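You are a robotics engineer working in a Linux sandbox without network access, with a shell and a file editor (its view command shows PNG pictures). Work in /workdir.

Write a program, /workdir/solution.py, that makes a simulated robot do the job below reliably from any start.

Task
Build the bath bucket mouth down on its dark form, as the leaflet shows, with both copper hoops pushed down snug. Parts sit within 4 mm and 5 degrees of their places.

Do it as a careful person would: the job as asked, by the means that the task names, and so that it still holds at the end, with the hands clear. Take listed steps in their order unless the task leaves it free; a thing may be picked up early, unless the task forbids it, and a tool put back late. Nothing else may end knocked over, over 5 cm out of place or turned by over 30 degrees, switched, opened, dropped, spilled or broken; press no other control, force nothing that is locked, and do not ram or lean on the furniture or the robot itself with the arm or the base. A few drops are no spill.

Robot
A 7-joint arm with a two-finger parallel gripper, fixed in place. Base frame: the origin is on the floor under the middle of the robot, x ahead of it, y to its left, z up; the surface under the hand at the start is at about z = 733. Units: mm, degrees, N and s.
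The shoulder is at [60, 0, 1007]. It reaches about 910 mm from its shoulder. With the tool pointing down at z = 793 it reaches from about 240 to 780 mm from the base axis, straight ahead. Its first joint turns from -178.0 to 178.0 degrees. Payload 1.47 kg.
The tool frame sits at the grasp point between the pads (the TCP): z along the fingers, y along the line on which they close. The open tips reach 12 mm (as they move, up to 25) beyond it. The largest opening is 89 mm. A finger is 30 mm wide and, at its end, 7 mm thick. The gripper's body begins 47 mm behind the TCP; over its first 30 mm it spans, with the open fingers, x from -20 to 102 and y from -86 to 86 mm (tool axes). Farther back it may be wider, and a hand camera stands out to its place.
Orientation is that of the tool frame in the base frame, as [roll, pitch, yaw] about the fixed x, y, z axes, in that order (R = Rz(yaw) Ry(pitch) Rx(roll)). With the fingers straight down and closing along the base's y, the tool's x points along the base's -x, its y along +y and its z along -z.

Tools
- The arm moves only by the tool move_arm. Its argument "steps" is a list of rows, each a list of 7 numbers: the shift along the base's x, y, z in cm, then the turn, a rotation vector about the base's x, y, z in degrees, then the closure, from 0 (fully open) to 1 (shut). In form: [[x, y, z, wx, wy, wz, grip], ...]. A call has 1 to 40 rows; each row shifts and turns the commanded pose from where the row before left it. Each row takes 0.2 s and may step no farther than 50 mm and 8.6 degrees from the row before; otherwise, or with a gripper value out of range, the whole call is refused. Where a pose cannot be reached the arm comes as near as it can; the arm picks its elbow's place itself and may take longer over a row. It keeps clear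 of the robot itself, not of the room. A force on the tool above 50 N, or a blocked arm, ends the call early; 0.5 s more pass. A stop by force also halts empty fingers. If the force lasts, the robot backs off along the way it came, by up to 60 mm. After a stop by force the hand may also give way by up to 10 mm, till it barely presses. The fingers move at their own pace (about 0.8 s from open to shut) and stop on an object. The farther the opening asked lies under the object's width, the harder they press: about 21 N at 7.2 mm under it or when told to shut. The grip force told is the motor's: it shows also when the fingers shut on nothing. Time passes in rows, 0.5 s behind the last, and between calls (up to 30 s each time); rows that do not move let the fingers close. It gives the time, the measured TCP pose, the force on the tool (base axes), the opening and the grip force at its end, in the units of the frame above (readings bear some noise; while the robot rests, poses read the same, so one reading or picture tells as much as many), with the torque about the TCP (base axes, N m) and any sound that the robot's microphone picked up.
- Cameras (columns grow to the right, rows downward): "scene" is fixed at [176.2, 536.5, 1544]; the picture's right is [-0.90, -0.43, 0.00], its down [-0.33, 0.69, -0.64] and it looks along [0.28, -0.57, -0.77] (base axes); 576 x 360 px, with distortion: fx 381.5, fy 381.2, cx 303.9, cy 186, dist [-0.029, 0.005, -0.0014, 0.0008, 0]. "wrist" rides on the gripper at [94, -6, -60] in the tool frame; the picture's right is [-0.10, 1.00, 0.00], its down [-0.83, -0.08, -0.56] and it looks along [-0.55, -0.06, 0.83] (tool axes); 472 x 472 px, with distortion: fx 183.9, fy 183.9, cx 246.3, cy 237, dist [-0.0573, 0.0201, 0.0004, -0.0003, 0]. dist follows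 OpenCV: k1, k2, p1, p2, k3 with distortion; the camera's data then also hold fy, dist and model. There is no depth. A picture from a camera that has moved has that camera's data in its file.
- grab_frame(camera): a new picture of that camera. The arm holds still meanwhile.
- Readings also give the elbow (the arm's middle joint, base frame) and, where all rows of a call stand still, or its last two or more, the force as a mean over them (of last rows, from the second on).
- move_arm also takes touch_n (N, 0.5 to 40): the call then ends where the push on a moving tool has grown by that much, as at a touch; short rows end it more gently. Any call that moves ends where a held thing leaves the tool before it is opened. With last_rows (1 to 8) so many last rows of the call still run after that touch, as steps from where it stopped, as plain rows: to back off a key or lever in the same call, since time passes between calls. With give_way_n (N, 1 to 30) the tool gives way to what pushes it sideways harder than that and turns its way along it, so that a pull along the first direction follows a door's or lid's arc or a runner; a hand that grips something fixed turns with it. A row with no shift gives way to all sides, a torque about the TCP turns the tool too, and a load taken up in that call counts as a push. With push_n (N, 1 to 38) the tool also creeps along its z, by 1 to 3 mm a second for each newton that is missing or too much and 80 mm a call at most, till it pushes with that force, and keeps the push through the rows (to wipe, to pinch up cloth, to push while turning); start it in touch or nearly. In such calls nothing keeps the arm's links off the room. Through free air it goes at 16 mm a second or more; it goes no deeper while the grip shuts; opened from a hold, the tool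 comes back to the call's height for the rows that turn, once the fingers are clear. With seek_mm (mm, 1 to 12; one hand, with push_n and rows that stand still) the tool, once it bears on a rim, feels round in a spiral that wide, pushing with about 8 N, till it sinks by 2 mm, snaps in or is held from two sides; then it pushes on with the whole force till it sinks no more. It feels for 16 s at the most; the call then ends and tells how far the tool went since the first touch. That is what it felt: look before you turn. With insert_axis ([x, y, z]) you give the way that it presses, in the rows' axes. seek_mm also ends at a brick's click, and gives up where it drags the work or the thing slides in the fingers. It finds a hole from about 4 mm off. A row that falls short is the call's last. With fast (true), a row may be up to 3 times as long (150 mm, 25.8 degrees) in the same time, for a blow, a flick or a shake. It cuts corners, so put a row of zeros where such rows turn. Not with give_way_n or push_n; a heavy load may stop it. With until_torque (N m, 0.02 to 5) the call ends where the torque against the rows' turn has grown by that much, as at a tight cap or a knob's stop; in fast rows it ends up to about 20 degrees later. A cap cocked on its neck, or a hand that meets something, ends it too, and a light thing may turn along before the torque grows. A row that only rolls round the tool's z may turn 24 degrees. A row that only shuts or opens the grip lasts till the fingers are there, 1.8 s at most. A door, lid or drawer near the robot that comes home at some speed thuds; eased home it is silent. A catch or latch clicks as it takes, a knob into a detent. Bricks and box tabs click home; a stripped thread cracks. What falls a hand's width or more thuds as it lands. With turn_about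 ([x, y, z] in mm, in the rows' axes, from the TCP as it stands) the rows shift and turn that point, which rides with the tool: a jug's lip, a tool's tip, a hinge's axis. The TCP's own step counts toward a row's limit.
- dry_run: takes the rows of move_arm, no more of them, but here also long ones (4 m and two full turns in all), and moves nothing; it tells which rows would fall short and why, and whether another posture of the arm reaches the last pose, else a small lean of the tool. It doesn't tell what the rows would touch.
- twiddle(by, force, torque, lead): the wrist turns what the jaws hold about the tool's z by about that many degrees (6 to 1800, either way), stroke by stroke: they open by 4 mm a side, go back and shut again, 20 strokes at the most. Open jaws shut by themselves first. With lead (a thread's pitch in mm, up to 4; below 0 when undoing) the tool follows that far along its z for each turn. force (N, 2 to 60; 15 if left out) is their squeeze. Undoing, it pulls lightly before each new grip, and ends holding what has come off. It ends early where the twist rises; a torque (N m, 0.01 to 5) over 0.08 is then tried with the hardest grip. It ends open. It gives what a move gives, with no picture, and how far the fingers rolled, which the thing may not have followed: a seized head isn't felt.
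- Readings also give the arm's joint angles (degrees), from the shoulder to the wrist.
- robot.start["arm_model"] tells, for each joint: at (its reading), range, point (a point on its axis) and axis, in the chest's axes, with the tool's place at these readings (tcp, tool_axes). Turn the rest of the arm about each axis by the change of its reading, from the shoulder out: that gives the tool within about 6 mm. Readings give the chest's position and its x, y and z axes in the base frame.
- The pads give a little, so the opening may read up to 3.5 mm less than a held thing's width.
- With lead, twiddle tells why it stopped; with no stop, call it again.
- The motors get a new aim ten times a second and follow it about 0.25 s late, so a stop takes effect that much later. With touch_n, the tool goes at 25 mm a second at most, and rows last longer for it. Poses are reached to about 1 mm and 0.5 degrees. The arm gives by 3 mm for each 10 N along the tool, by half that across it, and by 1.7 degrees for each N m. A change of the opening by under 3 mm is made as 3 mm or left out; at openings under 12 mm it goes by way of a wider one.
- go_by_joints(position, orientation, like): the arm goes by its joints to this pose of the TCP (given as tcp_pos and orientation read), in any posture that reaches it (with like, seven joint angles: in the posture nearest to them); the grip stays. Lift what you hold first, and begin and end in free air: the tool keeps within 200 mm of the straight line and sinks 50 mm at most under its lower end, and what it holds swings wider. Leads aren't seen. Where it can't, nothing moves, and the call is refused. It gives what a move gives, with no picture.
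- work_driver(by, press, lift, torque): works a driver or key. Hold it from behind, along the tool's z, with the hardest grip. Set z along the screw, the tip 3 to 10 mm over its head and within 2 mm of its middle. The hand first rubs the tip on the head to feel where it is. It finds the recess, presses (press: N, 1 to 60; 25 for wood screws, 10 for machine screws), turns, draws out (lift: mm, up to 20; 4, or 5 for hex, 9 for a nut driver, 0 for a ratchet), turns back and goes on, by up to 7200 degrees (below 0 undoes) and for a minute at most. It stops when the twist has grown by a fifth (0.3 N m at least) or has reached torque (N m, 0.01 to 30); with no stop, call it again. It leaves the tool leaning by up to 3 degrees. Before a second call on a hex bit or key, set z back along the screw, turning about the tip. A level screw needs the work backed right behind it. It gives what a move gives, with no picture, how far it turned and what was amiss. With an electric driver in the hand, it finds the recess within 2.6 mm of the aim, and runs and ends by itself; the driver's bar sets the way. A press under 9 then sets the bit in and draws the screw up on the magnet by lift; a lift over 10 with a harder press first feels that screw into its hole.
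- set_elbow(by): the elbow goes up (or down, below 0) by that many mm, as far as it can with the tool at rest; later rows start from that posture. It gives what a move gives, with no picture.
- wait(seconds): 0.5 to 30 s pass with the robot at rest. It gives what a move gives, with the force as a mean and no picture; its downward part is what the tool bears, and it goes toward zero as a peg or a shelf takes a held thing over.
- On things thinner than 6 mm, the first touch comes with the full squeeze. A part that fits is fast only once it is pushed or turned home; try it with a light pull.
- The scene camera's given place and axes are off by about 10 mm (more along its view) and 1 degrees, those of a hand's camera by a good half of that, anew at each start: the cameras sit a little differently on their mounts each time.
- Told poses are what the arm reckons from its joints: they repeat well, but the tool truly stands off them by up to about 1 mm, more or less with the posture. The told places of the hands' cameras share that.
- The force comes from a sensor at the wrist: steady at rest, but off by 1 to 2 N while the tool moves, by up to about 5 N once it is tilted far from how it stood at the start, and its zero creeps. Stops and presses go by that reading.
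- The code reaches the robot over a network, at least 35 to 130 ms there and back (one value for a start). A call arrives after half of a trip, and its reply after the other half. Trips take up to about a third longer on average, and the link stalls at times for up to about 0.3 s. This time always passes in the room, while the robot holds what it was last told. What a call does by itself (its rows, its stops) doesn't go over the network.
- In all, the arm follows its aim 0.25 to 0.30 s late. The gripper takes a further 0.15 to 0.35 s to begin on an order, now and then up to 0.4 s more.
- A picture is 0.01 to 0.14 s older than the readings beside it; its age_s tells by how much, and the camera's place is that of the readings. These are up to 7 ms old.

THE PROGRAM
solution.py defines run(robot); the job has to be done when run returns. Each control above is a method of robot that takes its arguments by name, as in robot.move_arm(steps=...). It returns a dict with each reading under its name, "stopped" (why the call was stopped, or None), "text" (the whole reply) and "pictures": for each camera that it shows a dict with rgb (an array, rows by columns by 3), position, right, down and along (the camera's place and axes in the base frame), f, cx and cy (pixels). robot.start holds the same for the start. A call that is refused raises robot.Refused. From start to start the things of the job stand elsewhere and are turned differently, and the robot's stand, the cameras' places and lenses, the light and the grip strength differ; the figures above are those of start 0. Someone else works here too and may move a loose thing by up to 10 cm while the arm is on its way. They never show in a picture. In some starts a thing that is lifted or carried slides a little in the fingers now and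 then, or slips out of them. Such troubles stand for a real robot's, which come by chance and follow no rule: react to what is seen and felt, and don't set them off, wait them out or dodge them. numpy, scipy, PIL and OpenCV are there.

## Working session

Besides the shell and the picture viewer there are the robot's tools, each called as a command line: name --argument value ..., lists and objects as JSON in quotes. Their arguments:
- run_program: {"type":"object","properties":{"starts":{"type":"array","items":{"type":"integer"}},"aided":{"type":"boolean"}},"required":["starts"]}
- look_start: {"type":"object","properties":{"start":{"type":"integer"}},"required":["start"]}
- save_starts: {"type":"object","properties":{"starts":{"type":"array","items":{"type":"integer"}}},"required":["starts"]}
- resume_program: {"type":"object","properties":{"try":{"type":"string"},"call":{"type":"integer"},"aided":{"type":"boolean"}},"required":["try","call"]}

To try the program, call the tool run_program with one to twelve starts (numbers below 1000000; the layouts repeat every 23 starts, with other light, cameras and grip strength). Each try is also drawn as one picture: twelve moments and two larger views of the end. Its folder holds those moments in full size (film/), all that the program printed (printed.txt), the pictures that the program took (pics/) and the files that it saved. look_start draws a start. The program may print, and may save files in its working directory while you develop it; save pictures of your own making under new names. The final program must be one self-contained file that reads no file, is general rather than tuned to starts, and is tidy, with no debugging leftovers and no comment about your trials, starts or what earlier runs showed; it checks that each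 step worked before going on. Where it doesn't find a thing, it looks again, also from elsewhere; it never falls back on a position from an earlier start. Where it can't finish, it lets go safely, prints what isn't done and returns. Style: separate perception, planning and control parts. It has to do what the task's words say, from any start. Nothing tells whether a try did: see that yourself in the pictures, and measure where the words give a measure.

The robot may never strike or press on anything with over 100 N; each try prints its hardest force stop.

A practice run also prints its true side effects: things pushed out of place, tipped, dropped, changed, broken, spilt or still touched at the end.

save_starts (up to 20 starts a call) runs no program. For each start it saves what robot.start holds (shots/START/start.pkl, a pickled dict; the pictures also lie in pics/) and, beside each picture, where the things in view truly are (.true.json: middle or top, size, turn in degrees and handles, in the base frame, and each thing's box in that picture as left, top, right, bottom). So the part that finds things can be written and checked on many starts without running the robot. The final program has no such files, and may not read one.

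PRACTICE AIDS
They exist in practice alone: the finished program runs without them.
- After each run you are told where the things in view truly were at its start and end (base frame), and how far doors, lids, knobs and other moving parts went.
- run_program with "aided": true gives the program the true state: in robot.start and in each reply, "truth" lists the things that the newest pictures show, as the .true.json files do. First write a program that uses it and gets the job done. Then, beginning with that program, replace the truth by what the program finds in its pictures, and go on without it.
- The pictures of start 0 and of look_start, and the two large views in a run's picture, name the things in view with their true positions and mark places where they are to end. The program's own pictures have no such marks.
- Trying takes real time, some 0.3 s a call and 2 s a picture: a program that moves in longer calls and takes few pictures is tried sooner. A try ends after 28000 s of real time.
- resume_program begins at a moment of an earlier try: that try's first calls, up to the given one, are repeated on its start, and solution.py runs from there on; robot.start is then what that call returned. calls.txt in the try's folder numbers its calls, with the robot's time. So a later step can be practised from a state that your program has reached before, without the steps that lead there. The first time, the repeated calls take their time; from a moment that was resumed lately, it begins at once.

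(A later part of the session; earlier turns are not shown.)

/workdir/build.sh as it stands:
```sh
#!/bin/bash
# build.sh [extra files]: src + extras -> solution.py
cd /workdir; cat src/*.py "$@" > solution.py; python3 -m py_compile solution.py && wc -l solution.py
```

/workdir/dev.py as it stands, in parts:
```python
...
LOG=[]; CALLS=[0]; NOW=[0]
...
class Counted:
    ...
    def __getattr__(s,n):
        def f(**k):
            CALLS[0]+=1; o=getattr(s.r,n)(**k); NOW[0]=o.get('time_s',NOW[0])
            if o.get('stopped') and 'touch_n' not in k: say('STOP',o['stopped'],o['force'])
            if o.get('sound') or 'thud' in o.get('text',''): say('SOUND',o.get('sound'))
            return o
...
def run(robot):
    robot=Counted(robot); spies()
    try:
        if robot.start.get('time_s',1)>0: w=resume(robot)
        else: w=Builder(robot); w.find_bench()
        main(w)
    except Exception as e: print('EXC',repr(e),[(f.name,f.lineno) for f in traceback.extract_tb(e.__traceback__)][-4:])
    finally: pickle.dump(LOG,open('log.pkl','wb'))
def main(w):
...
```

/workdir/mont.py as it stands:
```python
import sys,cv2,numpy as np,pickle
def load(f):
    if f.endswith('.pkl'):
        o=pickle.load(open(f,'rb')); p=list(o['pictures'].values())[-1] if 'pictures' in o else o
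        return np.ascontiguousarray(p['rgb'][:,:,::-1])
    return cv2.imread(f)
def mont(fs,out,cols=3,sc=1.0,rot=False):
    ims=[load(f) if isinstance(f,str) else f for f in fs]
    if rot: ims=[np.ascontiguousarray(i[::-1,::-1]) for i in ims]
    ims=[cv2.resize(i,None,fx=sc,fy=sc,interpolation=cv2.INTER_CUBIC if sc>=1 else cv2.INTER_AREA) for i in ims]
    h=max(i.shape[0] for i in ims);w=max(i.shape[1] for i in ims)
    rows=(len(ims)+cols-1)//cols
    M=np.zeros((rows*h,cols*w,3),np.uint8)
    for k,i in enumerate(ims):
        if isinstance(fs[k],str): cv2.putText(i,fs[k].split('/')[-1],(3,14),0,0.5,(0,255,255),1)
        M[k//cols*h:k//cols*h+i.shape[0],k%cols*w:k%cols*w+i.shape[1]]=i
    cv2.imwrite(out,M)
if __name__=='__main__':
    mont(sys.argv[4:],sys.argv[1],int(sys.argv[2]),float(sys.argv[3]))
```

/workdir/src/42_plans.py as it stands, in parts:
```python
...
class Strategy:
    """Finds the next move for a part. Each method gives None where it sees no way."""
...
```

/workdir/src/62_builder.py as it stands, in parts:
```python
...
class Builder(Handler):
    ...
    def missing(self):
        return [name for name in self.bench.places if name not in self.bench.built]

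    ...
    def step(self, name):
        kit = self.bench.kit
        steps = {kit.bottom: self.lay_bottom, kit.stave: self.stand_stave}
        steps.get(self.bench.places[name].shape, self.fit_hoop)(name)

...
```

```bash
cd /workdir && cut -c1-170 runs/020_start12/trace.txt; tail -n 30 runs/020_start19/trace.txt | cut -c1-200
```

```text
  56    66   touch 3 7.31 [-0.2  0.   0.8] stopped in row 12: the force o
  57    68 survey 0 ['[-59 271  80] h-90 x0.5 z0.0', '[-121 -243    8] h59 x0.0 z1.0', '[-58 294   9] h-96 x-0.0 z1.0', '[184 323   0] h119 x-1.0 z0.1'] 15
  57    68 STEP the bottom
  57    68  pick [-59 271  80] h-90 x1.0 z0.0 c0 -> [-12 -22  92] h0 x0.0 z1.0
  63   104   seen 0.81 [0.3 0.4 0.4] [-0.2 -0.1  0. ] [-59 270  80] h-90 x1.0 z-0.0
  68   112  picked True 10.0 9.82 [-0.4 -0.1 -1. ]
  73   119   load 0.67 [ 0.2 -6.  -0.2] [0.3 0.  6. ]
 101   150   confirm 0.78 [-0.6  0.6  0.3] [ 0.   0.  -0.1]
 101   150 STEP stave 1
 101   150  pick [108 324  52] h-93 x0.1 z1.0 c0 -> [-89   0  63] h-0 x0.1 z1.0
 107   158   seen 0.77 [-0.2 -0.3  0.1] [ 0.4  0.1 -0. ] [108 324  52] h-90 x0.1 z1.0
 112   166  picked True 10.9 10.64 [-0.6 -0.2  0. ]
 116   173   load 0.71 [-0.3 -1.  -0.6] [ 1.3  0.  -0.1]
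 120   179   touch 5 2.44 [-0.4 -0.6  4.4] 
 123   182   confirm 0.66 [-0.4  0.5  0.4] [-0.1  0.  -0. ]
 123   182 STEP stave 2
 123   182  pick [108 364  52] h-92 x0.1 z1.0 c0 -> [-77 -44  63] h30 x0.1 z1.0
 130   190   seen 0.75 [-0.3 -0.  -0. ] [ 0.3  0.1 -0.3] [108 363  52] h-89 x0.1 z1.0
 132   194   touch 8 1.03 [-0.3  0.1  0.5] 
 135   198  picked True 10.9 10.64 [-0.4  0.3 -0.3]
 139   206   load 0.48 [-0.3 -1.7 -8.7] [ 1.6 -0.2 -0.2]
 143   212   touch 5 1.15 [-0.2  0.   0.2] 
 146   214   confirm 0.71 [0.1 0.6 0.5] [-0.5 -0.1 -0. ]
 146   214 STEP stave 3
 146   214  pick [ 109 -285   52] h94 x0.1 z1.0 c0 -> [-44 -77  63] h60 x0.1 z1.0
 152   225   seen 0.75 [-0.6 -0.2  0. ] [-0.1  0.1  0.4] [ 108 -285   52] h93 x0.1 z1.0
 157   233   touch 15 1.0 [-0.3 -0.2 -0.4] 
 157   233  picked True 10.9 10.64 [-0.3 -0.2 -0.4]
 161   243   load 0.56 [-0.3 -1.6 -4.3] [ 1.6 -0.2 -0.2]
 168   252   confirm 0.76 [-0.4  0.4  0.2] [-0.3 -0.1 -0.2]
 168   252 STEP stave 4
 168   252  pick [ 108 -364   52] h93 x0.1 z1.0 c0 -> [  0 -89  63] h90 x0.1 z1.0
 175   261   seen 0.72 [ 0.2 -0.5 -0.1] [-0.2  0.1  0.4] [ 108 -364   52] h92 x0.1 z1.0
 180   269  picked True 10.9 10.64 [-0.2  0.   0. ]
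 184   275   load 0.6 [0.1 0.3 0. ] [-0.3  0.1 -0. ]
 187   278 TROUBLE the arm fell short of a pose
 191   287   touch 5 23.5 [-0.7  0.1  0.7] stopped in row 8: the force on
 238   337 survey 4 ['[-58 294   8] h135 x0.0 z1.0', '[-121 -243    9] h-16 x-0.0 z1.0', '[184 324   0] h118 x-1.0 z0.1', '[-80 -41  63] h27 x0.1 z1.0'] 11
 238   337 STEP stave 4
 238   337  pick [ 108 -246   52] h93 x0.1 z1.0 c0 -> [  0 -89  63] h90 x0.1 z1.0
 244   371   seen 0.74 [ 0.2 -0.2  0.2] [-0.3 -0.   0.2] [ 108 -246   52] h91 x0.1 z1.0
 249   380  picked True 10.9 10.64 [-0.2 -0.2 -0.1]
 253   385   load 0.69 [0.5 0.2 0.4] [ 0.3 -0.1 -0. ]
 257   391   touch 5 2.09 [-1.1 -1.2  4.6] 
 260   394   confirm 0.77 [ 0.  -0.2  0.2] [-0.   0.1 -0.1]
 260   394 STEP stave 5
 260   394  pick [ 108 -206   52] h92 x0.1 z1.0 c0 -> [ 44 -77  63] h120 x0.1 z1.0
 267   404   seen 0.72 [-0.5  0.   0. ] [-0.1 -0.1 -0.1] [ 108 -206   52] h92 x0.1 z1.0
 269   408   touch 8 1.3 [0.2 0.3 0.4] 
 272   412  picked True 10.9 10.64 [ 0.   0.4 -0.1]
 276   417   load 0.68 [0.1 0.2 0.3] [ 0.1 -0.4 -0.1]
 280   423   touch 5 1.94 [-0.7 -0.3  2.7] 
 283   426   confirm 0.67 [0.2 0.4 0.3] [-0.3  0.   0.2]
 283   426 STEP stave 6
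 283   426  pick [108 167  52] h-92 x0.1 z1.0 c0 -> [ 77 -44  63] h150 x0.1 z1.0
 290   435   seen 0.72 [-0.5 -0.1  0.3] [ 0.3 -0.1 -0.2] [108 167  52] h-90 x0.1 z1.0
 295   444  picked True 10.9 10.64 [-0.1  0.  -0.2]
 299   450   load 0.68 [ 0.  -0.1  0.5] [-0.2 -0.1 -0.1]
 303   456   touch 5 2.14 [-0.7 -0.7  3.2] 
 306   459   confirm 0.67 [-0.2  0.2  0.1] [-0.3 -0.1 -0.1]
 306   459 STEP stave 7
 306   459  pick [ 108 -324   52] h92 x0.1 z1.0 c0 -> [89  0 63] h180 x0.1 z1.0
 313   468   seen 0.69 [-0.5  0.1  0. ] [-0.1  0.1 -0.1] [ 108 -323   52] h92 x0.1 z1.0
 315   472   touch 8 1.19 [-0.1  0.2  0.5] 
 318   476  picked True 10.9 10.64 [-0.2 -0.2 -0.2]
 319   478 STOP stopped in row 3: the held thing left the tool; the commanded pose is now the measured one [-0.6, 0.0, 0.5]
 319   478 TROUBLE a move was stopped: stopped in row 3: the held thing left the tool; the commanded pose is now the measured one
 364   525 survey 7 ['[-57 294   8] h52 x0.0 z1.0', '[-121 -243    8] h-5 x-0.0 z1.0', '[ 106 -279   26] h90 x1.0 z0.0', '[184 324   0] h118 x-1.0 z0.1'] 8
 364   525 STEP stave 7
 364   525  pick [ 103 -363   52] h91 x0.1 z1.0 c0 -> [89  0 63] h180 x0.1 z1.0
 370   557   seen 0.66 [-0.   0.1  0. ] [ 0.1 -0.1  0. ] [ 103 -363   52] h91 x0.1 z1.0
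 375   564   touch 15 1.12 [-0.2 -0.1  0.3] 
 375   564  picked True 10.9 10.64 [-0.2 -0.1  0.3]
 379   570   load 0.72 [-0.2 -1.3 -0.1] [-1.  -0.1 -0.1]
 383   576   touch 5 2.97 [-0.2  0.   0.6] stopped in row 9: the force on
 386   579   confirm 0.71 [-0.5  0.  -0. ] [-0.1 -0.1 -0.1]
 386   579 STEP stave 8
 386   579  pick [108 246  52] h-93 x0.1 z1.0 c0 -> [77 44 63] h-150 x0.1 z1.0
 393   586   seen 0.77 [-0.1  0.1  0. ] [ 0.2 -0.2 -0.1] [108 245  52] h-91 x0.1 z1.0
 395   590   touch 8 1.23 [-0.2 -0.1  0.4] 
 398   595   touch 15 1.54 [-0.2  0.1  0.4] 
 398   595  picked True 10.9 10.64 [-0.2  0.1  0.4]
 402   600   load 0.69 [-0.2 -0.5 -0. ] [ 0.1  0.  -0.1]
 406   606   touch 5 2.7 [-0.4 -0.1  0.6] stopped in row 10: the force o
 409   609   confirm 0.75 [-0.7  0.3  0.3] [-0.2 -0.  -0.1]
 409   609 STEP stave 9
 409   609  pick [ 108 -167   52] h89 x0.1 z1.0 c0 -> [44 77 63] h-120 x0.1 z1.0
 416   617   seen 0.73 [ 0.2 -0.4 -0.1] [ 0.1 -0.  -0.3] [ 108 -167   52] h90 x0.1 z1.0
 421   625  picked True 10.9 10.64 [0.1 0.  0.2]
 425   631   load 0.63 [0.3 0.5 0.5] [-0.2  0.  -0. ]
 429   638   touch 5 2.89 [-0.2  0.   1.2] stopped in row 10: the force o
 432   641   confirm 0.69 [ 0.2  0.4 -0.3] [-0.2 -0.1 -0. ]
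 432   641 STEP stave 10
 432   641  pick [108 206  52] h-90 x0.1 z1.0 c0 -> [ 0 89 63] h-90 x0.1 z1.0
 439   650   seen 0.73 [-0.3 -0.1  0.1] [ 0.2 -0.3 -0.3] [108 206  52] h-89 x0.1 z1.0
 444   658  picked True 10.9 10.64 [-0.3  0.   0.2]
 448   663   load 0.64 [-0.  -0.1  0.5] [-0.2 -0.2 -0.1]
 452   669   touch 5 4.83 [-0.3  0.   0.8] stopped in row 9: the force on
 455   672   confirm 0.63 [-0.6 -0.2 -0.1] [ 0.2 -0.1 -0.3]
 455   672 STEP stave 11
 455   672  pick [ 106 -279   26] h90 x1.0 z0.0 c8 -> [ 108 -331   52] h-90 x0.0 z1.0
 462   681   seen 0.79 [-0.   0.5 -0.5] [-0.1 -0.6  0.2] [ 107 -279   26] h90 x1.0 z-0.0
 464   685   touch 8 1.81 [ 0.1 -0.1  0.3] 
 467   690  picked True 47.3 47.14 [ 0.  -0.3  0.3]
 469   691 TROUBLE a move was refused: it found no way there; nothing moved
 472   696   touch 5 1.19 [-0.2  0.   2.7] 
 519   741 survey 11 ['[-57 294   8] h51 x0.0 z1.0', '[-121 -243    8] h22 x-0.0 z1.0', '[ 107 -279   26] h90 x1.0 z-0.0', '[185 324   0] h118 x-1.0 z0.1'] 4
 519   741 STEP stave 11
 519   741  pick [ 107 -279   26] h90 x1.0 z-0.0 c8 -> [ 108 -331   52] h-90 x0.0 z1.0
 525   769   seen 0.82 [-0.2  0.7 -0.3] [-0.   0.   0.1] [ 108 -279   26] h90 x1.0 z-0.0
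 530   778  picked True 47.3 47.14 [-0.2 -0.1  0.5]
 532   779 TROUBLE a move was refused: it found no way there; nothing moved
  73   126   load 0.59 [-0.3  0.7  0.1] [-0.1 -0.1 -0.2]
 102   163   confirm 0.83 [-1.   0.9  0. ] [ 0.3  0.2 -0. ]
 102   163 STEP stave 1
 102   163  pick [132 314  53] h-41 x0.0 z1.0 c0 -> [-90   0  64] h-0 x0.1 z1.0
 108   171   seen 0.74 [ 0.1 -0.5 -0. ] [ 0.2 -0.2 -0.1] [132 314  53] h-48 x0.0 z1.0
 113   179   touch 15 35.55 [-1.6  0.1  0.1] stopped in row 4: the force on
 113   179 TROUBLE a part did not come free
 114   180   touch 5 1.1 [ 0.   0.  -0.4] stopped in row 1: the force on
 162   233 survey 1 ['[ -54 -309    9] h-111 x0.0 z1.0', '[-75 319   9] h54 x-0.0 z1.0', '[ 71 375  52] h-34 x0.1 z1.0', '[ -72 -146    6] h-26 x-1.0 z0.0', '[101 169  52] h-90 x0.1 z1.0', '[202 284  
 162   233 STEP stave 1
 162   233  pick [132 314  53] h-156 x0.0 z1.0 c0 -> [-90   0  64] h-0 x0.1 z1.0
 168   264   seen 0.73 [-0.1 -0.1  0. ] [0.  0.  0.1] [132 314  53] h-157 x0.0 z1.0
 170   268   touch 8 1.77 [-0.2  0.   0. ] 
 173   272   touch 15 35.55 [-2.6  1.   0.4] stopped in row 4: the force on
 173   272 TROUBLE a part did not come free
 174   273   touch 5 1.15 [-0.2  0.9 -0.2] stopped in row 1: the force on
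 222   329 survey 1 ['[ -54 -309    8] h-69 x-0.0 z1.0', '[-75 319   9] h64 x-0.0 z1.0', '[ 71 375  52] h-34 x0.1 z1.0', '[100 168  52] h-90 x0.1 z1.0', '[202 284  -3] h103 x-1.0 z0.0', '[ -72 -146   
 222   329 STEP stave 1
 222   329  pick [132 314  53] h-148 x0.0 z1.0 c0 -> [-90   0  64] h-0 x0.1 z1.0
 228   360   seen 0.72 [-0.1 -0.2  0.1] [-0.1  0.2  0. ] [132 314  53] h-163 x0.0 z1.0
 230   364   touch 8 1.04 [0.  0.2 0.3] 
 233   368   touch 15 35.06 [-2.6  0.2  0. ] stopped in row 4: the force on
 233   368 TROUBLE a part did not come free
 234   369   touch 5 0.75 [ 0.6  0.3 -0.3] stopped in row 2: the force on
 282   429 survey 1 ['[ -54 -309    8] h-76 x-0.0 z1.0', '[-76 319   9] h64 x-0.0 z1.0', '[ 71 375  52] h-33 x0.1 z1.0', '[ -73 -146    6] h-26 x-1.0 z0.0', '[202 283  -3] h103 x-1.0 z0.0', '[100 168 
 282   429 STEP stave 1
 282   429  pick [132 314  53] h-163 x0.0 z1.0 c0 -> [-90   0  64] h-0 x0.1 z1.0
 288   460   seen 0.73 [-0.  -0.1  0. ] [ 0.  -0.   0.2] [132 314  53] h-160 x0.0 z1.0
 293   468   touch 15 35.05 [-2.4 -0.4  0.4] stopped in row 4: the force on
 293   468 TROUBLE a part did not come free
```

```bash
cd /workdir && cat src/40_space.py
```

```text
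# ======================================================================================
# Planning: reach and clearance
# ======================================================================================

LIFT = 36.0
HOVER = 6.0
ARM_RADIUS = 60.0


class Kinematics:
    """The arm's joints, from the model that the robot tells."""

    def __init__(self, start):
        model = start["arm_model"]
        chest = shift(*start["chest position"])
        chest[:3, :3] = np.transpose(start["chest axes"])
        self.rest = np.array(model["at"])
        self.low, self.high = np.transpose(model["range"])
        self.points = apply(chest, model["point"])
        self.axes = unit(model["axis"] @ chest[:3, :3].T)
        self.tool = chest @ frame(model["tcp"], model["tool_axes"][2], x=model["tool_axes"][0])
        self.shoulder = self.points[0]
        self.span = np.linalg.norm(self.points[[3, 5]] - self.points[[0, 3]], axis=1).sum()
        wrist = apply(inverse(self.tool), self.points[5])
        self.wrist_offset, self.wrist_depth = np.hypot(*wrist[:2]), -wrist[2]

    def bearing(self, point):
        return heading(point - self.shoulder)

    def forward(self, joints):
        """The tool's pose, and a point on and the direction of each joint's axis."""
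        spin, offset = np.eye(3), np.zeros(3)
        points, axes = np.empty((7, 3)), np.empty((7, 3))
        for k, angle in enumerate(np.radians(joints - self.rest)):
            points[k], axes[k] = spin @ self.points[k] + offset, spin @ self.axes[k]
            spin = spin @ cv2.Rodrigues(self.axes[k] * angle)[0]
            offset = points[k] - spin @ self.points[k]
        pose = shift(*offset)
        pose[:3, :3] = spin
        return pose @ self.tool, points, axes

    def solve(self, pose, joints, elbow_up=False, spare=5.0):
        """The joints nearest to the given ones that reach the pose with some way to spare, or None."""
        joints = np.array(joints, float)
        for _ in range(25):
            now, points, axes = self.forward(joints)
            error = np.r_[(pose[:3, 3] - now[:3, 3]) / 300, cv2.Rodrigues(pose[:3, :3] @ now[:3, :3].T)[0].ravel()]
            if np.abs(error).max() < 0.002:
                joints[6] = wrap(joints[6]) if elbow_up else joints[6]
                bent = np.linalg.norm(points[5] - self.shoulder) < self.span - spare
                within = np.minimum(joints - self.low, self.high - joints).min() > spare
                return joints if bent and within else None
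            jacobian = np.vstack([np.cross(axes, now[:3, 3] - points).T / 300, axes.T])
            jacobian[:, 2] *= not elbow_up
            step = jacobian.T @ np.linalg.solve(jacobian @ jacobian.T + 0.001 * np.eye(6), error)
            joints += np.degrees(step / max(1, np.abs(step).max() / 0.5))
        return None

    def may_reach(self, pose):
        x, y, z = (self.shoulder - pose[:3, 3]) @ pose[:3, :3]
        return np.hypot(np.hypot(x, y) - self.wrist_offset, z + self.wrist_depth) < self.span

    def posture(self, pose):
        """The joints that reach the pose with the elbow up, or None."""
        if not self.may_reach(pose):
            return None
        seed = np.array([self.bearing(apply(pose, (0, 0, -self.wrist_depth))), 15, 0, 110, 0, 60, 0.0])
        now = self.forward(seed)[0]
        now = turn(*unit(np.cross(now[:3, 2], pose[:3, 2])) * angle_between(now[:3, 2], pose[:3, 2])) @ now
        seed[6] = heading(pose[:3, 0] @ now[:3, :3])
        return self.solve(pose, seed, elbow_up=True)

    def follow(self, poses, joints=None, spare=5.0):
        """The joints at the end of straight moves through the poses, or None."""
        joints = self.posture(poses[0]) if joints is None else joints
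        for a, b in zip(poses, poses[1:]):
            for pose in between(a, b, 60, 15):
                if joints is not None:
                    joints = self.solve(pose, joints, spare=spare)
        return joints

    def forearm(self, joints):
        """Points along the middle of the arm from the elbow to the wrist."""
        tool, points, _ = self.forward(joints)
        return np.vstack([np.linspace(points[3], points[5], 8), apply(tool, [0, 0, -self.wrist_depth])])


class Hand:
    """The shape of the gripper with its camera and wrist."""

    def __init__(self, camera):
        x, y, z = camera
        self.fixed = [((20, x + 20), (y - 22, y + 22), (z - 50, z + 13)), ((-40, 40), (-40, 40), (-290, -175))]
        self.shapes = {}

    def at(self, pose, gap):
        gap = round(gap)
        if gap not in self.shapes:
            boxes = [box(*ranges, spacing=40) for ranges in hand_boxes(gap) + self.fixed]
            self.shapes[gap] = sum(boxes[1:], boxes[0])
        return Thing(self.shapes[gap], pose)


class Space:
    """The things that a move has to keep clear of."""

    def __init__(self, things):
        self.things = list(things)
        self.centres = np.array([thing.centre for thing in self.things])
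        self.radii = np.array([thing.shape.radius for thing in self.things])
        self.cloud = np.vstack([apply(thing.pose, thing.shape.edges[:, 0]) for thing in self.things])

    def clearance(self, body, limit=10.0):
        """The room between a body and the things, up to the limit."""
        near = np.linalg.norm(self.centres - body.centre, axis=1) < self.radii + body.shape.radius + limit
        corners = body.corners
        return min([body.distance(self.cloud, limit).min()]
                   + [self.things[k].distance(corners, limit).min() for k in np.flatnonzero(near)])

    def distance(self, points, limit=10.0):
        return min(thing.distance(points, limit).min() for thing in self.things)


class Planner:
    """Checks moves for reach and clearance. A load is a thing whose pose is given in the tool's frame."""

    def __init__(self, start, camera):
        self.kinematics, self.hand = Kinematics(start), Hand(camera)

    def downward(self, point, twist, pitch=0.0):
        """The tool pointing down at a point, its camera turned by the twist from the far side."""
        return (shift(*point) @ turn(0, 0, self.kinematics.bearing(point) - twist) @ turn(180, 0, 0)
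                @ turn(0, pitch, 0))

    def room(self, space, pose, gap, load=None, limit=10.0):
        bodies = [self.hand.at(pose, gap)] + ([Thing(load.shape, pose @ load.pose)] if load else [])
        return min(space.clearance(body, limit) for body in bodies)

    def is_clear(self, space, poses, gap, load=None, margin=2.0, step=15.0):
        """Whether straight moves through the poses keep the margin."""
        way = [poses[0]] + [pose for a, b in zip(poses, poses[1:]) for pose in between(a, b, step, 10)]
        return all(self.room(space, pose, gap, load, margin + 1) >= margin for pose in way)

    def arm_is_clear(self, space, joints):
        return joints is not None and space.distance(self.kinematics.forearm(joints), ARM_RADIUS) >= ARM_RADIUS

    def raised(self, pose, height):
        """The pose lifted to the height, and drawn in as far as the reach asks for."""
        lift = max(height - pose[2, 3], 0)
        for share in (0, 0.25, 0.6):
            above = moved(pose, lift * (UP - share * level(self.kinematics.bearing(pose[:3, 3]))))
            if lift == 0 or self.kinematics.posture(above) is not None:
                break
        return above

    def stops(self, start, goal):
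        """The joints at which a swing has to stop over so that the tool does not sag on its way."""
        first, middle, last = (self.kinematics.forward(q)[0] for q in (start, (start + goal) / 2, goal))
        sag = (first[:3, 3] + last[:3, 3]) / 2 - middle[:3, 3]
        if sag[2] < 40 and np.linalg.norm(sag) < 170:
            return [goal]
        joints = self.kinematics.solve(moved(middle, max(sag[2], 0) * UP), (start + goal) / 2)
        joints = (start + goal) / 2 if joints is None else joints
        return self.stops(start, joints) + self.stops(joints, goal)

    def swing_is_clear(self, space, start, goal, gap, load):
        count = int(np.abs((goal - start) * [3, 3, 2, 3, 2, 2, 1]).max() / 10) + 3
        return all(self.room(space, self.kinematics.forward(joints)[0], gap, load, 25) > 20
                   and self.arm_is_clear(space, joints) for joints in np.linspace(start, goal, count))

    def route(self, space, start, joints, goal, gap, load):
        """The pose to rise to, and the joints to swing through from there to above the goal."""
        margins = [self.room(space, pose, gap, load, 6.0) - 1.5 for pose in (start, goal)]
        for height in min(start[2, 3], goal[2, 3]) + np.arange(0, 450 * (margins[1] > -2), 30):
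            first, last = self.raised(start, height), self.raised(goal, height)
            ends = self.kinematics.follow([start, first], joints, -2), self.kinematics.posture(last)
            if ends[0] is not None and ends[1] is not None:
                stops = self.stops(*ends)
                if (all(self.swing_is_clear(space, *leg, gap, load) for leg in zip([ends[0]] + stops, stops))
                        and self.is_clear(space, [start, first], gap, load, margins[0])
                        and self.is_clear(space, [last, goal], gap, load, margins[1])):
                    return first, stops
        raise Trouble("there is no free way to a pose")
```

```bash
cd /workdir && ls runs/020_start19 | head -20; sed -n 110,115p runs/020_start19/calls.txt | cut -c1-400; sed -n 184,192p runs/020_start12/calls.txt | cut -c1-400; sed -n 466,470p runs/020_start12/calls.txt | cut -c1-400; cat lib.py
```

```text
calls.txt
film
film.png
log.pkl
pics
printed.txt
s_0057.pkl
s_0102.pkl
s_0162.pkl
s_0222.pkl
s_0282.pkl
solution.py
trace.txt
110 175.1 s move_arm
111 176.1 s move_arm
112 177.5 s move_arm
113 178.9 s move_arm
114 180.1 s move_arm
115 181.5 s move_arm
184 274.7 s grab_frame
185 276.1 s move_arm
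186 277.5 s move_arm
187 278.4 s move_arm
188 279.8 s move_arm
189 282.5 s go_by_joints
190 285.2 s move_arm
191 287.3 s move_arm
192 288.9 s move_arm
466 687.8 s move_arm
467 690.0 s move_arm
468 691.2 s move_arm
469 692.1 s go_by_joints
470 693.1 s move_arm
import os; os.environ['OPENBLAS_NUM_THREADS']='1'
import glob,pickle,sys,time
for _f in sorted(glob.glob('/workdir/src/*.py')): exec(compile(open(_f).read(),_f,'exec'))
from truth import truth
from mont import mont
np.set_printoptions(precision=2,suppress=True,linewidth=200); cv2.setNumThreads(1)
def load_views(d,mount=None,names=None):
    L=[l for l in pickle.load(open(f'{d}/log.pkl','rb')) if l['cam']=='wrist' and (names is None or l['name'] in names)]
    if mount is None:
        m=np.mean([inverse(l['pose'])@frame(l['pic']['position'],l['pic']['along'],x=l['pic']['right']) for l in L],0); mount=frame(m[:3,3],m[:3,2],x=m[:3,0])
    return [View(l['pic'],l['pose'],mount,l['pose'],l['gap']) for l in L]
def draw(v,things,others=(),sc=2,centre=None,size=120,gamma=.8):
    x,y,w,h=0,0,*v.size
    if centre is not None:
        x,y=np.clip(v.project(np.array(centre,float))-size/2,0,v.size-size).astype(int); w=h=size
    im=cv2.resize((255*(v.rgb[y:y+h,x:x+w,::-1]/255.)**gamma).astype(np.uint8),None,fx=sc,fy=sc,interpolation=cv2.INTER_CUBIC)
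    for k,t in enumerate(things):
        for p in (v.project(visible_edges(v,t,[o for o in others if o is not t])[0])-[x,y]+.5)*sc-.5: cv2.circle(im,tuple(np.int32(np.round(p))),1,[(255,0,0),(0,160,0),(255,0,255),(0,0,255)][k%4],-1)
    return im
def survey(i):
    d=f'/workdir/runs/006_start{i}'; s,B,m=pickle.load(open(d+'/cal.pkl','rb')); return Kit(s),B,load_views(d,m)
SUR=[0,1,2,4,5,6,8,10,12,16,22]
def eul(T): return Rotation.from_matrix(T[:3,:3]).as_euler('xyz',degrees=True)
def top(bench,extra=(),sc=.75,org=(330,620),size=(560,1080)):
    im=np.full((int(size[0]*sc),int(size[1]*sc),3),30,np.uint8); Bi=inverse(bench.board)
    def pix(P): P=apply(Bi,P); return np.int32(np.c_[(org[1]-P[:,1])*sc,(org[0]-P[:,0])*sc]*16)
    for ts,c in ((bench.fixtures[1:],(110,110,110)),([t for t in (bench.leaflet,bench.basket) if t],(0,0,255)),(bench.built,(0,200,0)),(bench.loose,(0,220,255)),(extra,(255,200,0))):
        for t in ts:
            for h in t.shape.hulls: cv2.polylines(im,[cv2.convexHull(pix(apply(t.pose,h.corners)))],True,c,1,cv2.LINE_AA,4)
            if t.shape is bench.kit.stave and abs(t.pose[2,2])<.9: cv2.circle(im,tuple(int(x) for x in pix(apply(t.pose,[(0,0,40)]))[0]//16),4,c,-1 if t.pose[2,0]>0 else 1)
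    return im
def report(bench,T):
    out=[]
    for t in bench.loose:
        name={bench.kit.stave:'stave',bench.kit.bottom:'bottom',bench.kit.hoops[0]:'large',bench.kit.hoops[1]:'small'}[t.shape]
        c=[x for x in T if name in x['name']]
        x=min(c,key=lambda x:np.linalg.norm(x['centre']-t.centre)) if c else dict(centre=[0,0,0],tilt=0); e=np.linalg.norm(x['centre']-t.centre)
        tl=angle_between((t.pose@turn(0,LEAN,0))[:3,2],UP)
        if name!='stave': out.append(f'{name}:{t.score:.2f}:{e:.1f}')
        elif e>3 or abs(tl-x['tilt'])>2 or t.score<.65: out.append(f'!{t.score:.2f}:{e:.1f}:{x["tilt"]}/{tl:.0f}')
    return f'{len(bench.loose_of(bench.kit.stave))}/{sum("stave" in x["name"] for x in T)} '+' '.join(out)
exec(compile(open('/workdir/dev.py').read(),'dev.py','exec'))
def state(i): return unkeep(f'/workdir/runs/{"006" if i in SUR else "014"}_start{i}/state.pkl')
def rundir(i): return f'/workdir/runs/{"006" if i in SUR else "014"}_start{i}'
def views_of(i,d): return load_views(rundir(i),d['m'])[-17:] if i not in SUR else load_views(rundir(i),d['m'])

def logged(run,lo,hi=None):
    """state and views of calls lo..hi of a run"""
    d=f'/workdir/runs/{run}'; L=pickle.load(open(d+'/log.pkl','rb')); P=sorted(glob.glob(d+'/pics/*_wrist.png'),key=lambda f:int(f.split('/')[-1].split('_')[0]))[-len(L):]
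    S=sorted(glob.glob(d+'/s_*.pkl')); st,b,pl=unkeep(([f for f in S if int(f[-8:-4])<=lo] or S[:1])[-1]); V=[]
    for l,f in zip(L,P):
        if lo<=l['call']<=(hi or lo): l['pic']['rgb']=cv2.imread(f)[...,::-1].copy(); V.append(View(l['pic'],l['pose'],st['m'],l['pose'],l['gap'])); V[-1].call=l['call']
    return b,pl,V
```

```bash
cd /workdir && cat src/41_grips.py src/42_plans.py
```

```text
# ======================================================================================
# Planning: grips
# ======================================================================================

# In the part's frame, `local` is the tool's pose at the deepest and `give` how far it may stay short.
Grip = collections.namedtuple("Grip", "cost local give width")
# `pose` is the tool's pose on the part, `before` the one that it comes from.
Grasp = collections.namedtuple("Grasp", "cost grip pose before opening")

BOTTOM_DEPTH = 20.0
SIDE_BITE = 7.0


def pinch(cost, tips, width, give):
    """The grip whose fingertips are at this pose."""
    return Grip(cost, tips @ shift(0, 0, -fingertip(width)), -give * tips[:3, 2], width)


def face_grips(kit):
    """Grips on the two faces of a stave's narrow end, which stands clear of the bucket's bottom."""
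    for tilt, flip in itertools.product((0, 10, -10, 20, -20, 30, -30), (90, -90)):
        depth = 13.5 * kit.scale - 15 * abs(np.sin(np.radians(tilt)))
        tips = shift(0, 0, kit.stave_length / 2 - depth) @ turn(180 + tilt, 0, 0) @ turn(0, 0, flip)
        yield pinch(abs(tilt), tips, kit.stave_thickness, 3)


def side_grip(kit, face, tilt, along, flip, roll):
    """A grip across a stave's width, from over one face (1: round, -1: flat).

    The tool leans towards the narrow end by the tilt, and sideways by the roll.
    """
    sine, cosine, sense = abs(np.sin(np.radians(tilt))) + 1e-6, np.cos(np.radians(tilt)), np.copysign(1, tilt)
    behind, ahead = 4 * sine / cosine, min(4 * cosine / sine, 30)
    corner = np.array([2.1 * kit.scale - face * SIDE_BITE, 0, along + sense * (ahead - behind) / 2])
    tips = frame(corner + 15 * np.array([face * sine, 0, -sense * cosine]), (-face * cosine, 0, -sense * sine),
                 y=(0, flip, 0)) @ turn(roll, 0, 0)
    width = kit.stave_width(along)
    give = SIDE_BITE - 2 - face * width / 2 * abs(np.radians(roll))
    cost = abs(tilt) / 5 + abs(along) / 5 + 4 * abs(roll)
    return pinch(cost, tips, width, 0)._replace(give=np.array([face * give, 0, 0]))


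def side_grips(kit, stave, tilts, alongs):
    faces = [face for face in (1, -1) if face * stave.pose[2, 0] > -0.3]
    return [side_grip(kit, *way) for way in itertools.product(faces, tilts, alongs, (1, -1), (0, 4, -4, 8, -8))]


def bottom_grips(kit):
    """Grips on the bottom's faces, over the side that its x axis points to."""
    return [pinch(0, frame((kit.bottom_apothem - BOTTOM_DEPTH, 0, 0), (-1, 0, 0), y=flip * UP),
                  kit.bottom_thickness, 1) for flip in (1, -1)]


def deepest(planner, space, part, grip):
    """The tool's pose in this grip, as deep as there is room for; None if that is too shallow."""
    give, short = part.pose[:3, :3] @ grip.give, 0.0
    while short <= np.linalg.norm(give):
        pose = moved(part.pose @ grip.local, short * unit(give))
        room = planner.room(space, pose, grip.width, limit=1.0)
        if room > -0.7:
            return pose
        short -= room + 0.5
    return None


def grasps(planner, space, part, grips):
    """Those of the grips that the arm can reach and the hand has room for."""
    for grip in grips:
        pose = part.pose @ grip.local
        if pose[2, 2] > -0.3 or not planner.arm_is_clear(space, planner.kinematics.posture(pose)):
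            continue
        pose = deepest(planner, space, part, grip)
        if pose is None:
            continue
        for spare, before in itertools.product((14, 9, 5), (pose @ shift(0, 0, -28), moved(pose, 28 * UP))):
            if (planner.is_clear(space, [pose, before], grip.width + spare + 2, margin=-0.3, step=6)
                    and planner.kinematics.follow([before, pose, moved(pose, LIFT * UP)]) is not None):
                yield Grasp(grip.cost + (14 - spare) ** 2 / 5, grip, pose, before, grip.width + spare)
                break


@functools.cache
def pushers(depth):
    """Openings and tool poses for pushing along x at an upper edge in the origin, the most upright first.

    The tips reach below the edge by the depth, and meet it so steeply that they do not ride over it.
    """
    found = []
    leans = [(0, 0)] + list(itertools.product((10, 20, 27, 34, 41, 48), range(0, 360, 20)))
    fingers = {gap: np.vstack([box(*ranges, spacing=0.4).edges[:, 0] for ranges in hand_boxes(gap)[0:6:5]])
               for gap in (0, 44)}
    for (lean, towards), gap, twist in itertools.product(leans, fingers, (90, -90, 0, 180, 50, -50, 130, -130)):
        pose = turn(*lean * level(towards)) @ turn(180, 0, 0) @ turn(0, 0, twist)
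        x, y, z = apply(pose, fingers[gap]).T
        below, beside = z < z.min() + depth - 1.5, z < z.min() + depth + 0.5
        front = x[beside].max()
        touching = y[beside & (x > front - 1)]
        if front - x[below].max() < 1.3 and np.ptp(touching) < 32 and np.ptp(x[beside]) < 34:
            found.append((gap, moved(pose, (-front, -touching.mean(), -z.min() - depth))))
    return found


# ======================================================================================
# Planning: what to do with which part
# ======================================================================================

# A part is gripped, lifted by the vector `lift` and set down at the pose `place`.
Transfer = collections.namedtuple("Transfer", "part grasp lift place")
# The fingers go along the poses of the `way`, and so push a part through the poses of the `track`.
Push = collections.namedtuple("Push", "part opening way track")

GRIP_COSTS = (20, 32, 70)
RUN_UP = 2.5
OVERHANG = BOTTOM_DEPTH + 5


def both_ways(*values):
    return [0] + [sign * value for value in values for sign in (1, -1)]


def whereabouts(stave):
    return (*np.round(stave.centre[:2] / 20), round(heading(stave.pose[:3, 2]) / 20))


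class Strategy:
    """Finds the next move for a part. Each method gives None where it sees no way."""

    def __init__(self, planner, bench):
        self.planner, self.bench, self.kit = planner, bench, bench.kit
        self.pushed_from = []

    def way_out(self, space, part):
        """A lift that takes nothing else along."""
        least = min(space.clearance(part), 0) - 1.2
        for way in [UP] + list(unit(UP + 0.4 * level(np.arange(0, 360, 45)))):
            if all(space.clearance(part.moved(lift * way)) > least for lift in np.arange(3, LIFT, 4)):
                return LIFT * way
        return None

    def can_set_down(self, space, load, width, place):
        planner, pose = self.planner, place @ inverse(load.pose)
        above, behind = moved(pose, LIFT * UP), pose @ shift(0, 0, -LIFT)
        return (pose[2, 2] < 0.1 and planner.is_clear(space, [pose, behind], width + 16, margin=1.5, step=LIFT)
                and planner.arm_is_clear(space, planner.kinematics.follow([above, behind, pose]))
                and planner.room(space, above, width, load) > 0)

    def transfers(self, part, grips, places, limit=np.inf, without=None):
        """The ways to take the part in one of the grips to one of the places, within a limit of cost."""
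        space = Space(self.bench.others(part, without))
        lift = self.way_out(space, part)
        grips = [grip for grip in grips if grip.cost < limit and lift is not None]
        for grasp in sorted(grasps(self.planner, space, part, grips), key=lambda grasp: grasp.cost)[:25]:
            load = Thing(part.shape, inverse(grasp.pose) @ part.pose)
            for place in places:
                if grasp.cost < limit and self.can_set_down(space, load, grasp.grip.width, place):
                    yield Transfer(part, grasp, lift, place)

    def free_places(self, part, places, least):
        """Those of the places that leave this much room to the other loose parts, the roomiest first."""
        rivals = [other for other in self.bench.loose if other is not part]
        rooms = [min([separation(Thing(part.shape, place), other, 60.0) for other in rivals], default=60)
                 for place in places]
        return [places[k] for k in np.argsort(np.negative(rooms), kind="stable") if rooms[k] > least]

    def slot_places(self, stave):
        places = [self.bench.board @ self.kit.in_slot(slot, side, 2.0) for slot in self.kit.slots for side in (1, -1)]
        return self.free_places(stave, places, 12)

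    def flat_places(self, stave):
        kit, fixed = self.kit, Space(self.bench.fixtures)
        spots = [(*kit.slots[k][:2], kit.slot_height, yaw) for k in (2, 3, 8, 9) for yaw in (90, 270)]
        spots += itertools.product((10, -60, -130), (-190, 190, -260, -330, 330), [0], range(0, 360, 45))
        lying = shift(0, 0, kit.stave_thickness / 2) @ turn(0, np.copysign(90, -stave.pose[2, 0]), 0)
        places = [self.bench.board @ shift(x, y, z + HOVER) @ turn(0, 0, yaw) @ lying for x, y, z, yaw in spots]
        return self.free_places(
            stave, [place for place in places if fixed.clearance(Thing(kit.stave, place)) > HOVER - 0.5], 20)

    def for_bottom(self, bottom):
        """Takes the bottom by its upper side and lays it on the form so far out that the lower finger has room."""
        poses = (bottom.pose @ turn(0, 0, spin) for spin in range(0, 360, 30))
        bottom.pose = max(poses, key=lambda pose: pose[2, 0])
        home = self.bench.places["the bottom"].pose
        places = [home @ turn(0, 0, spin) @ shift(OVERHANG, 0, 0) @ turn(flip, 0, 0)
                  for spin in range(0, 360, 30) for flip in (0, 180)]
        bearing = self.planner.kinematics.bearing(home[:3, 3])
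        places.sort(key=lambda place: abs(abs(wrap(heading(-place[:3, 0]) - bearing)) - 65))
        return next(self.transfers(bottom, bottom_grips(self.kit), places), None)

    def again(self, move, part):
        """The same transfer for the part as it has been seen since."""
        return next(self.transfers(part, [move.grasp.grip], [move.place]), None)

    def to_seat(self, stave, seat):
        return next(self.transfers(stave, face_grips(self.kit), [seat]), None)

    def to_slot(self, stave, limit, without=None):
        """Stands a stave up in a rack, where its narrow end can be taken by the faces."""
        grips = side_grips(self.kit, stave, (14, 22, 35, 45, 55), (18, 28, 38))
        if not self.bench.is_racked(stave):
            grips += face_grips(self.kit)
        return next(self.transfers(stave, grips, self.slot_places(without or stave), limit, without), None)

    def to_flat(self, stave, limit):
        """Lays a stave down at a spot from which it can be stood up."""
        grips = side_grips(self.kit, stave, both_ways(14, 24, 35, 45, 55), both_ways(14, 28, 38))
        dead_ends = set()
        for move in self.transfers(stave, grips, self.flat_places(stave), limit):
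            laid = Thing(stave.shape, move.place).moved(-HOVER * UP)
            if id(move.place) not in dead_ends and self.to_slot(laid, GRIP_COSTS[0], stave):
                return move
            dead_ends.add(id(move.place))
        return None

    def is_open(self, space, stave):
        """Whether there is a good grip on a lying stave."""
        grips = side_grips(self.kit, stave, both_ways(14, 24, 35, 45), both_ways(14, 28))
        good = grasps(self.planner, space, stave, [grip for grip in grips if grip.cost < GRIP_COSTS[0]])
        return any(grasp.cost < GRIP_COSTS[0] for grasp in good) and self.way_out(space, stave) is not None

    def tracks(self, space, stave):
        """Where to push a lying stave, which way, and the poses that it is free to go through.

        The end that is pushed follows the finger, and the other one runs along the stave's length.
        """
        own = frame(stave.centre, UP, x=stave.pose[:3, 2])
        half, face = self.kit.stave_length / 2, np.copysign(1, stave.pose[2, 0])
        least = min(space.clearance(stave.moved(2 * UP)), 1) - 1.5

        def is_free(pose):
            part = Thing(stave.shape, moved(pose, 2 * UP))
            return self.bench.is_over_table(part.centre) and space.clearance(part) > least

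        for end, slant in itertools.product((1, -1), (0, 90, -90, 45, -45)):
            ahead, aside, _ = 5 * level(slant)
            step = (own @ shift(-end * (half + ahead), 0, 0) @ turn(0, 0, end * np.degrees(aside / half / 2))
                    @ shift(end * half, 0, 0) @ inverse(own))
            if abs(slant) == 90:
                along, direction = 0.75 * end * half, np.sign(slant) * own[:3, 1]
                point = (2 if face > 0 else -5, face * np.sign(slant) * self.kit.stave_width(along) / 2, along)
            else:
                point, direction = (4.5 * face, 0, end * half), -end * own[:3, 0]
            poses = (np.linalg.matrix_power(step, count) @ stave.pose for count in range(1, 21))
            yield apply(stave.pose, point), direction, list(itertools.takewhile(is_free, poses))

    def finger_way(self, space, start, gap, offsets, least):
        """The start shifted by the offsets for as long as the hand can follow, unless that ends too soon."""
        planner, kinematics = self.planner, self.planner.kinematics
        way = list(itertools.takewhile(lambda pose: kinematics.may_reach(pose) and planner.room(space, pose, gap, limit=2) > 0.8,
                                       (moved(start, offset) for offset in offsets)))
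        if len(way) < least or not planner.is_clear(space, [way[0], moved(way[0], LIFT * UP)], gap, margin=0.8):
            return []
        joints = kinematics.posture(moved(way[0], LIFT * UP))
        for count, pose in enumerate(way):
            joints = None if joints is None else kinematics.solve(pose, joints)
            if not planner.arm_is_clear(space, joints):
                return way[:count]
        return way

    def pushes(self, space, stave):
        """The pushes that the hand can give a lying stave."""
        for point, direction, track in self.tracks(space, stave):
            offsets = [-RUN_UP * direction] + [apply(pose @ inverse(stave.pose), point) - point for pose in track]
            counts, edge = list(range(4, len(track) + 1, 4)), frame(point, UP, x=direction)
            depths = [depth for depth in (8.5, 6, 4.5, 3) if space.distance(apply(edge, [(-5, 0, -depth)])) > 0.8]
            for gap, local in itertools.takewhile(lambda _: counts, itertools.chain(*map(pushers, depths[:2]))):
                way = self.finger_way(space, edge @ local, gap, offsets, counts[0] + 1)
                while counts and len(way) > counts[0]:
                    count = counts.pop(0)
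                    yield Push(stave, gap, way[:count + 1], track[:count])

    def into_the_open(self, stave, most):
        """The first of at most so many pushes that bring a stave to where it can be gripped well."""
        space = Space(self.bench.others(stave))
        if abs(stave.pose[2, 2]) > 0.5 or self.is_open(space, stave):
            return None
        queue, seen = [(stave, [])], {whereabouts(part) for part in self.pushed_from + [stave]}
        for part, before in itertools.islice(queue, 40):
            onward = []
            for move in sorted(self.pushes(space, part), key=lambda move: len(move.track)):
                goal, nearly = (self.bench.settled(Thing(stave.shape, move.track[k])) for k in (-1, -3))
                if self.is_open(space, goal) and self.is_open(space, nearly):
                    return (before + [move])[0]
                if whereabouts(goal) not in seen and len(before) + 1 < most:
                    seen.add(whereabouts(goal))
                    onward.append((goal, before + [move]))
            queue += onward[::-1]
        return None

    def preparations(self, staves, levels):
        """Moves that bring one of the staves nearer to standing in a rack, the safest first."""
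        for limit, most in levels:
            yield from (self.to_slot(stave, limit) for stave in staves)
            yield from (self.to_flat(stave, limit) for stave in staves)
            yield from (self.into_the_open(stave, most) for stave in staves if most)

    def next_for_seat(self, seat):
        """The next move towards filling a seat. Staves that the growing wall would shut in come first."""
        bench, kit = self.bench, self.kit
        staves = sorted(bench.loose_of(kit.stave), key=lambda stave: -stave.centre[2])
        wall = [part for part in bench.places.values() if part.shape is kit.stave]
        urgent = [stave for stave in staves if np.linalg.norm((stave.centre - bench.board[:3, 3])[:2]) < 165
                  and not self.is_open(Space(bench.fixtures + wall), stave)]
        moves = itertools.chain(
            (self.to_seat(stave, seat) for stave in urgent), self.preparations(urgent, zip(GRIP_COSTS, (0, 1))),
            (self.to_seat(stave, seat) for stave in staves), self.preparations(staves, zip(GRIP_COSTS, (0, 1, 3))))
        return next(filter(None, moves), None)
```

```bash
cd /workdir && python - <<'E'
s=open('dev.py').read()
s=s.replace("""            CALLS[0]+=1; o=getattr(s.r,n)(**k); NOW[0]=o.get('time_s',NOW[0])
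""","""            CALLS[0]+=1; FULL[CALLS[0]]=[n,k]; o=getattr(s.r,n)(**k); NOW[0]=o.get('time_s',NOW[0]); FULL[CALLS[0]].append({a:b for a,b in o.items() if a!='pictures'})
""").replace("LOG=[];","LOG=[]; FULL={};").replace("finally: pickle.dump(LOG,open('log.pkl','wb'))","finally: pickle.dump(LOG,open('log.pkl','wb')); pickle.dump(FULL,open('full.pkl','wb'))")
open('dev.py','w').write(s)
E
cat > c.py <<'E'
import pickle,sys,numpy as np,glob
np.set_printoptions(precision=1,suppress=True,linewidth=200)
d=glob.glob(f'/workdir/runs/{sys.argv[1]}*')[0] if '_' not in sys.argv[1] else '/workdir/runs/'+sys.argv[1].replace('_','_start')
F=pickle.load(open(d+'/full.pkl','rb'))
for i in range(int(sys.argv[2]),int(sys.argv[3])+1):
    if i not in F: continue
    n,k,*o=F[i]; k=dict(k)
    if 'steps' in k: S=np.array(k.pop('steps')); k=f'{len(S)}r {S[:,:3].sum(0)*10} {S[:,3:6].sum(0)} g{S[-1,6]:.2f} {k or ""}'
    if n=='grab_frame': print(i,'look'); continue
    if n=='go_by_joints': k=' '.join(str(np.array(v)) for v in k.values())
    print(i,n[:4],k)
    if o: o=o[0]; print('    ',*[np.array(o[a]) for a in ('tcp_pos','orientation','force','torque','joint angles')],o['finger_gap'],o['stopped'] or '', o['text'] if len(sys.argv)>4 else '')
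E
cat > x1.py <<'E'
MOST_TROUBLES=1
def main(w):
    w.strategy = Strategy(w.planner, w.bench); w.step(w.missing()[0])
E
./build.sh dev.py x1.py
```

```text
1916 solution.py
```

resume_program --try "020_start12" --call 168

```text
start 12: the program ran to its end; ended at 284 s after 24 calls; force stops 0; side effects: none; picture: runs/021_start12/film.png
truly, at the start (base frame, mm): bucket bottom middle [182.0, 502.0, 826.0], turned -135.0 degrees; bucket stave middle [374.0, 546.0, 798.0], turned 135.0 degrees; bucket stave middle [346.0, 574.0, 798.0], turned 135.0 degrees; bucket stave middle [318.0, 602.0, 798.0], turned 135.0 degrees; bucket stave middle [317.0, 711.0, 746.0], turned -91.0 degrees; bucket stave middle [263.0, 658.0, 798.0], turned 135.0 degrees; bucket stave middle [235.0, 686.0, 798.0], turned 135.0 degrees; bucket stave middle [610.0, 310.0, 798.0], turned -45.0 degrees; bucket stave middle [637.0, 282.0, 798.0], turned -45.0 degrees; bucket stave middle [665.0, 254.0, 798.0], turned -45.0 degrees; bucket stave middle [693.0, 226.0, 798.0], turned -45.0 degrees; bucket stave middle [721.0, 198.0, 798.0], turned -45.0 degrees; bucket stave middle [748.0, 170.0, 798.0], turned -45.0 degrees; large copper hoop middle [167.0, 520.0, 754.0], turned 63.0 degrees; small copper hoop middle [501.0, 94.0, 754.0], turned 34.0 degrees; bucket form middle [415.0, 352.0, 790.0], turned -45.0 degrees
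truly, at the end (base frame, mm): bucket bottom middle [414.0, 352.0, 839.0], turned 15.0 degrees; bucket stave middle [374.0, 546.0, 798.0], turned 135.0 degrees; bucket stave middle [346.0, 574.0, 798.0], turned 135.0 degrees; bucket stave middle [318.0, 602.0, 798.0], turned 135.0 degrees; bucket stave middle [317.0, 711.0, 746.0], turned -91.0 degrees; bucket stave middle [351.0, 290.0, 810.0], turned -135.0 degrees; bucket stave middle [392.0, 266.0, 810.0], turned -105.0 degrees; bucket stave middle [610.0, 310.0, 798.0], turned -45.0 degrees; bucket stave middle [637.0, 282.0, 798.0], turned -45.0 degrees; bucket stave middle [665.0, 254.0, 798.0], turned -45.0 degrees; bucket stave middle [437.0, 266.0, 810.0], turned -76.0 degrees; bucket stave middle [721.0, 198.0, 798.0], turned -45.0 degrees; bucket stave middle [478.0, 289.0, 810.0], turned -45.0 degrees; large copper hoop middle [167.0, 520.0, 754.0], turned 63.0 degrees; small copper hoop middle [501.0, 94.0, 754.0], turned 34.0 degrees; bucket form middle [415.0, 352.0, 790.0], turned -45.0 degrees
resumed 020_start12/s_0168.pkl
```

resume_program --try "020_start12" --call 455

```text
start 12: the program ran to its end; ended at 681 s after 8 calls; force stops 0; side effects: none; picture: runs/022_start12/film.png
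truly, at the start (base frame, mm): bucket bottom middle [182.0, 502.0, 826.0], turned -135.0 degrees; bucket stave middle [374.0, 546.0, 798.0], turned 135.0 degrees; bucket stave middle [346.0, 574.0, 798.0], turned 135.0 degrees; bucket stave middle [318.0, 602.0, 798.0], turned 135.0 degrees; bucket stave middle [317.0, 711.0, 746.0], turned -91.0 degrees; bucket stave middle [263.0, 658.0, 798.0], turned 135.0 degrees; bucket stave middle [235.0, 686.0, 798.0], turned 135.0 degrees; bucket stave middle [610.0, 310.0, 798.0], turned -45.0 degrees; bucket stave middle [637.0, 282.0, 798.0], turned -45.0 degrees; bucket stave middle [665.0, 254.0, 798.0], turned -45.0 degrees; bucket stave middle [693.0, 226.0, 798.0], turned -45.0 degrees; bucket stave middle [721.0, 198.0, 798.0], turned -45.0 degrees; bucket stave middle [748.0, 170.0, 798.0], turned -45.0 degrees; large copper hoop middle [167.0, 520.0, 754.0], turned 63.0 degrees; small copper hoop middle [501.0, 94.0, 754.0], turned 34.0 degrees; bucket form middle [415.0, 352.0, 790.0], turned -45.0 degrees
truly, at the end (base frame, mm): bucket bottom middle [414.0, 352.0, 839.0], turned 15.0 degrees; bucket stave middle [500.0, 375.0, 810.0], turned 15.0 degrees; bucket stave middle [353.0, 416.0, 810.0], turned 135.0 degrees; bucket stave middle [438.0, 438.0, 810.0], turned 75.0 degrees; bucket stave middle [317.0, 712.0, 746.0], turned -91.0 degrees; bucket stave middle [264.0, 298.0, 752.0], turned -14.0 degrees; bucket stave middle [321.0, 179.0, 751.0], turned -108.0 degrees; bucket stave middle [393.0, 437.0, 810.0], turned 105.0 degrees; bucket stave middle [501.0, 329.0, 810.0], turned -15.0 degrees; bucket stave middle [478.0, 289.0, 810.0], turned -45.0 degrees; bucket stave middle [435.0, 264.0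, 810.0], turned -76.0 degrees; bucket stave middle [-11.0, 596.0, 743.0], turned -33.0 degrees; bucket stave middle [179.0, 560.0, 752.0], turned 176.0 degrees; large copper hoop middle [167.0, 520.0, 754.0], turned 63.0 degrees; small copper hoop middle [501.0, 94.0, 754.0], turned 34.0 degrees; bath bucket leaflet middle [701.0, 469.0, 875.0], turned -48.0 degrees
resumed 020_start12/s_0455.pkl
```

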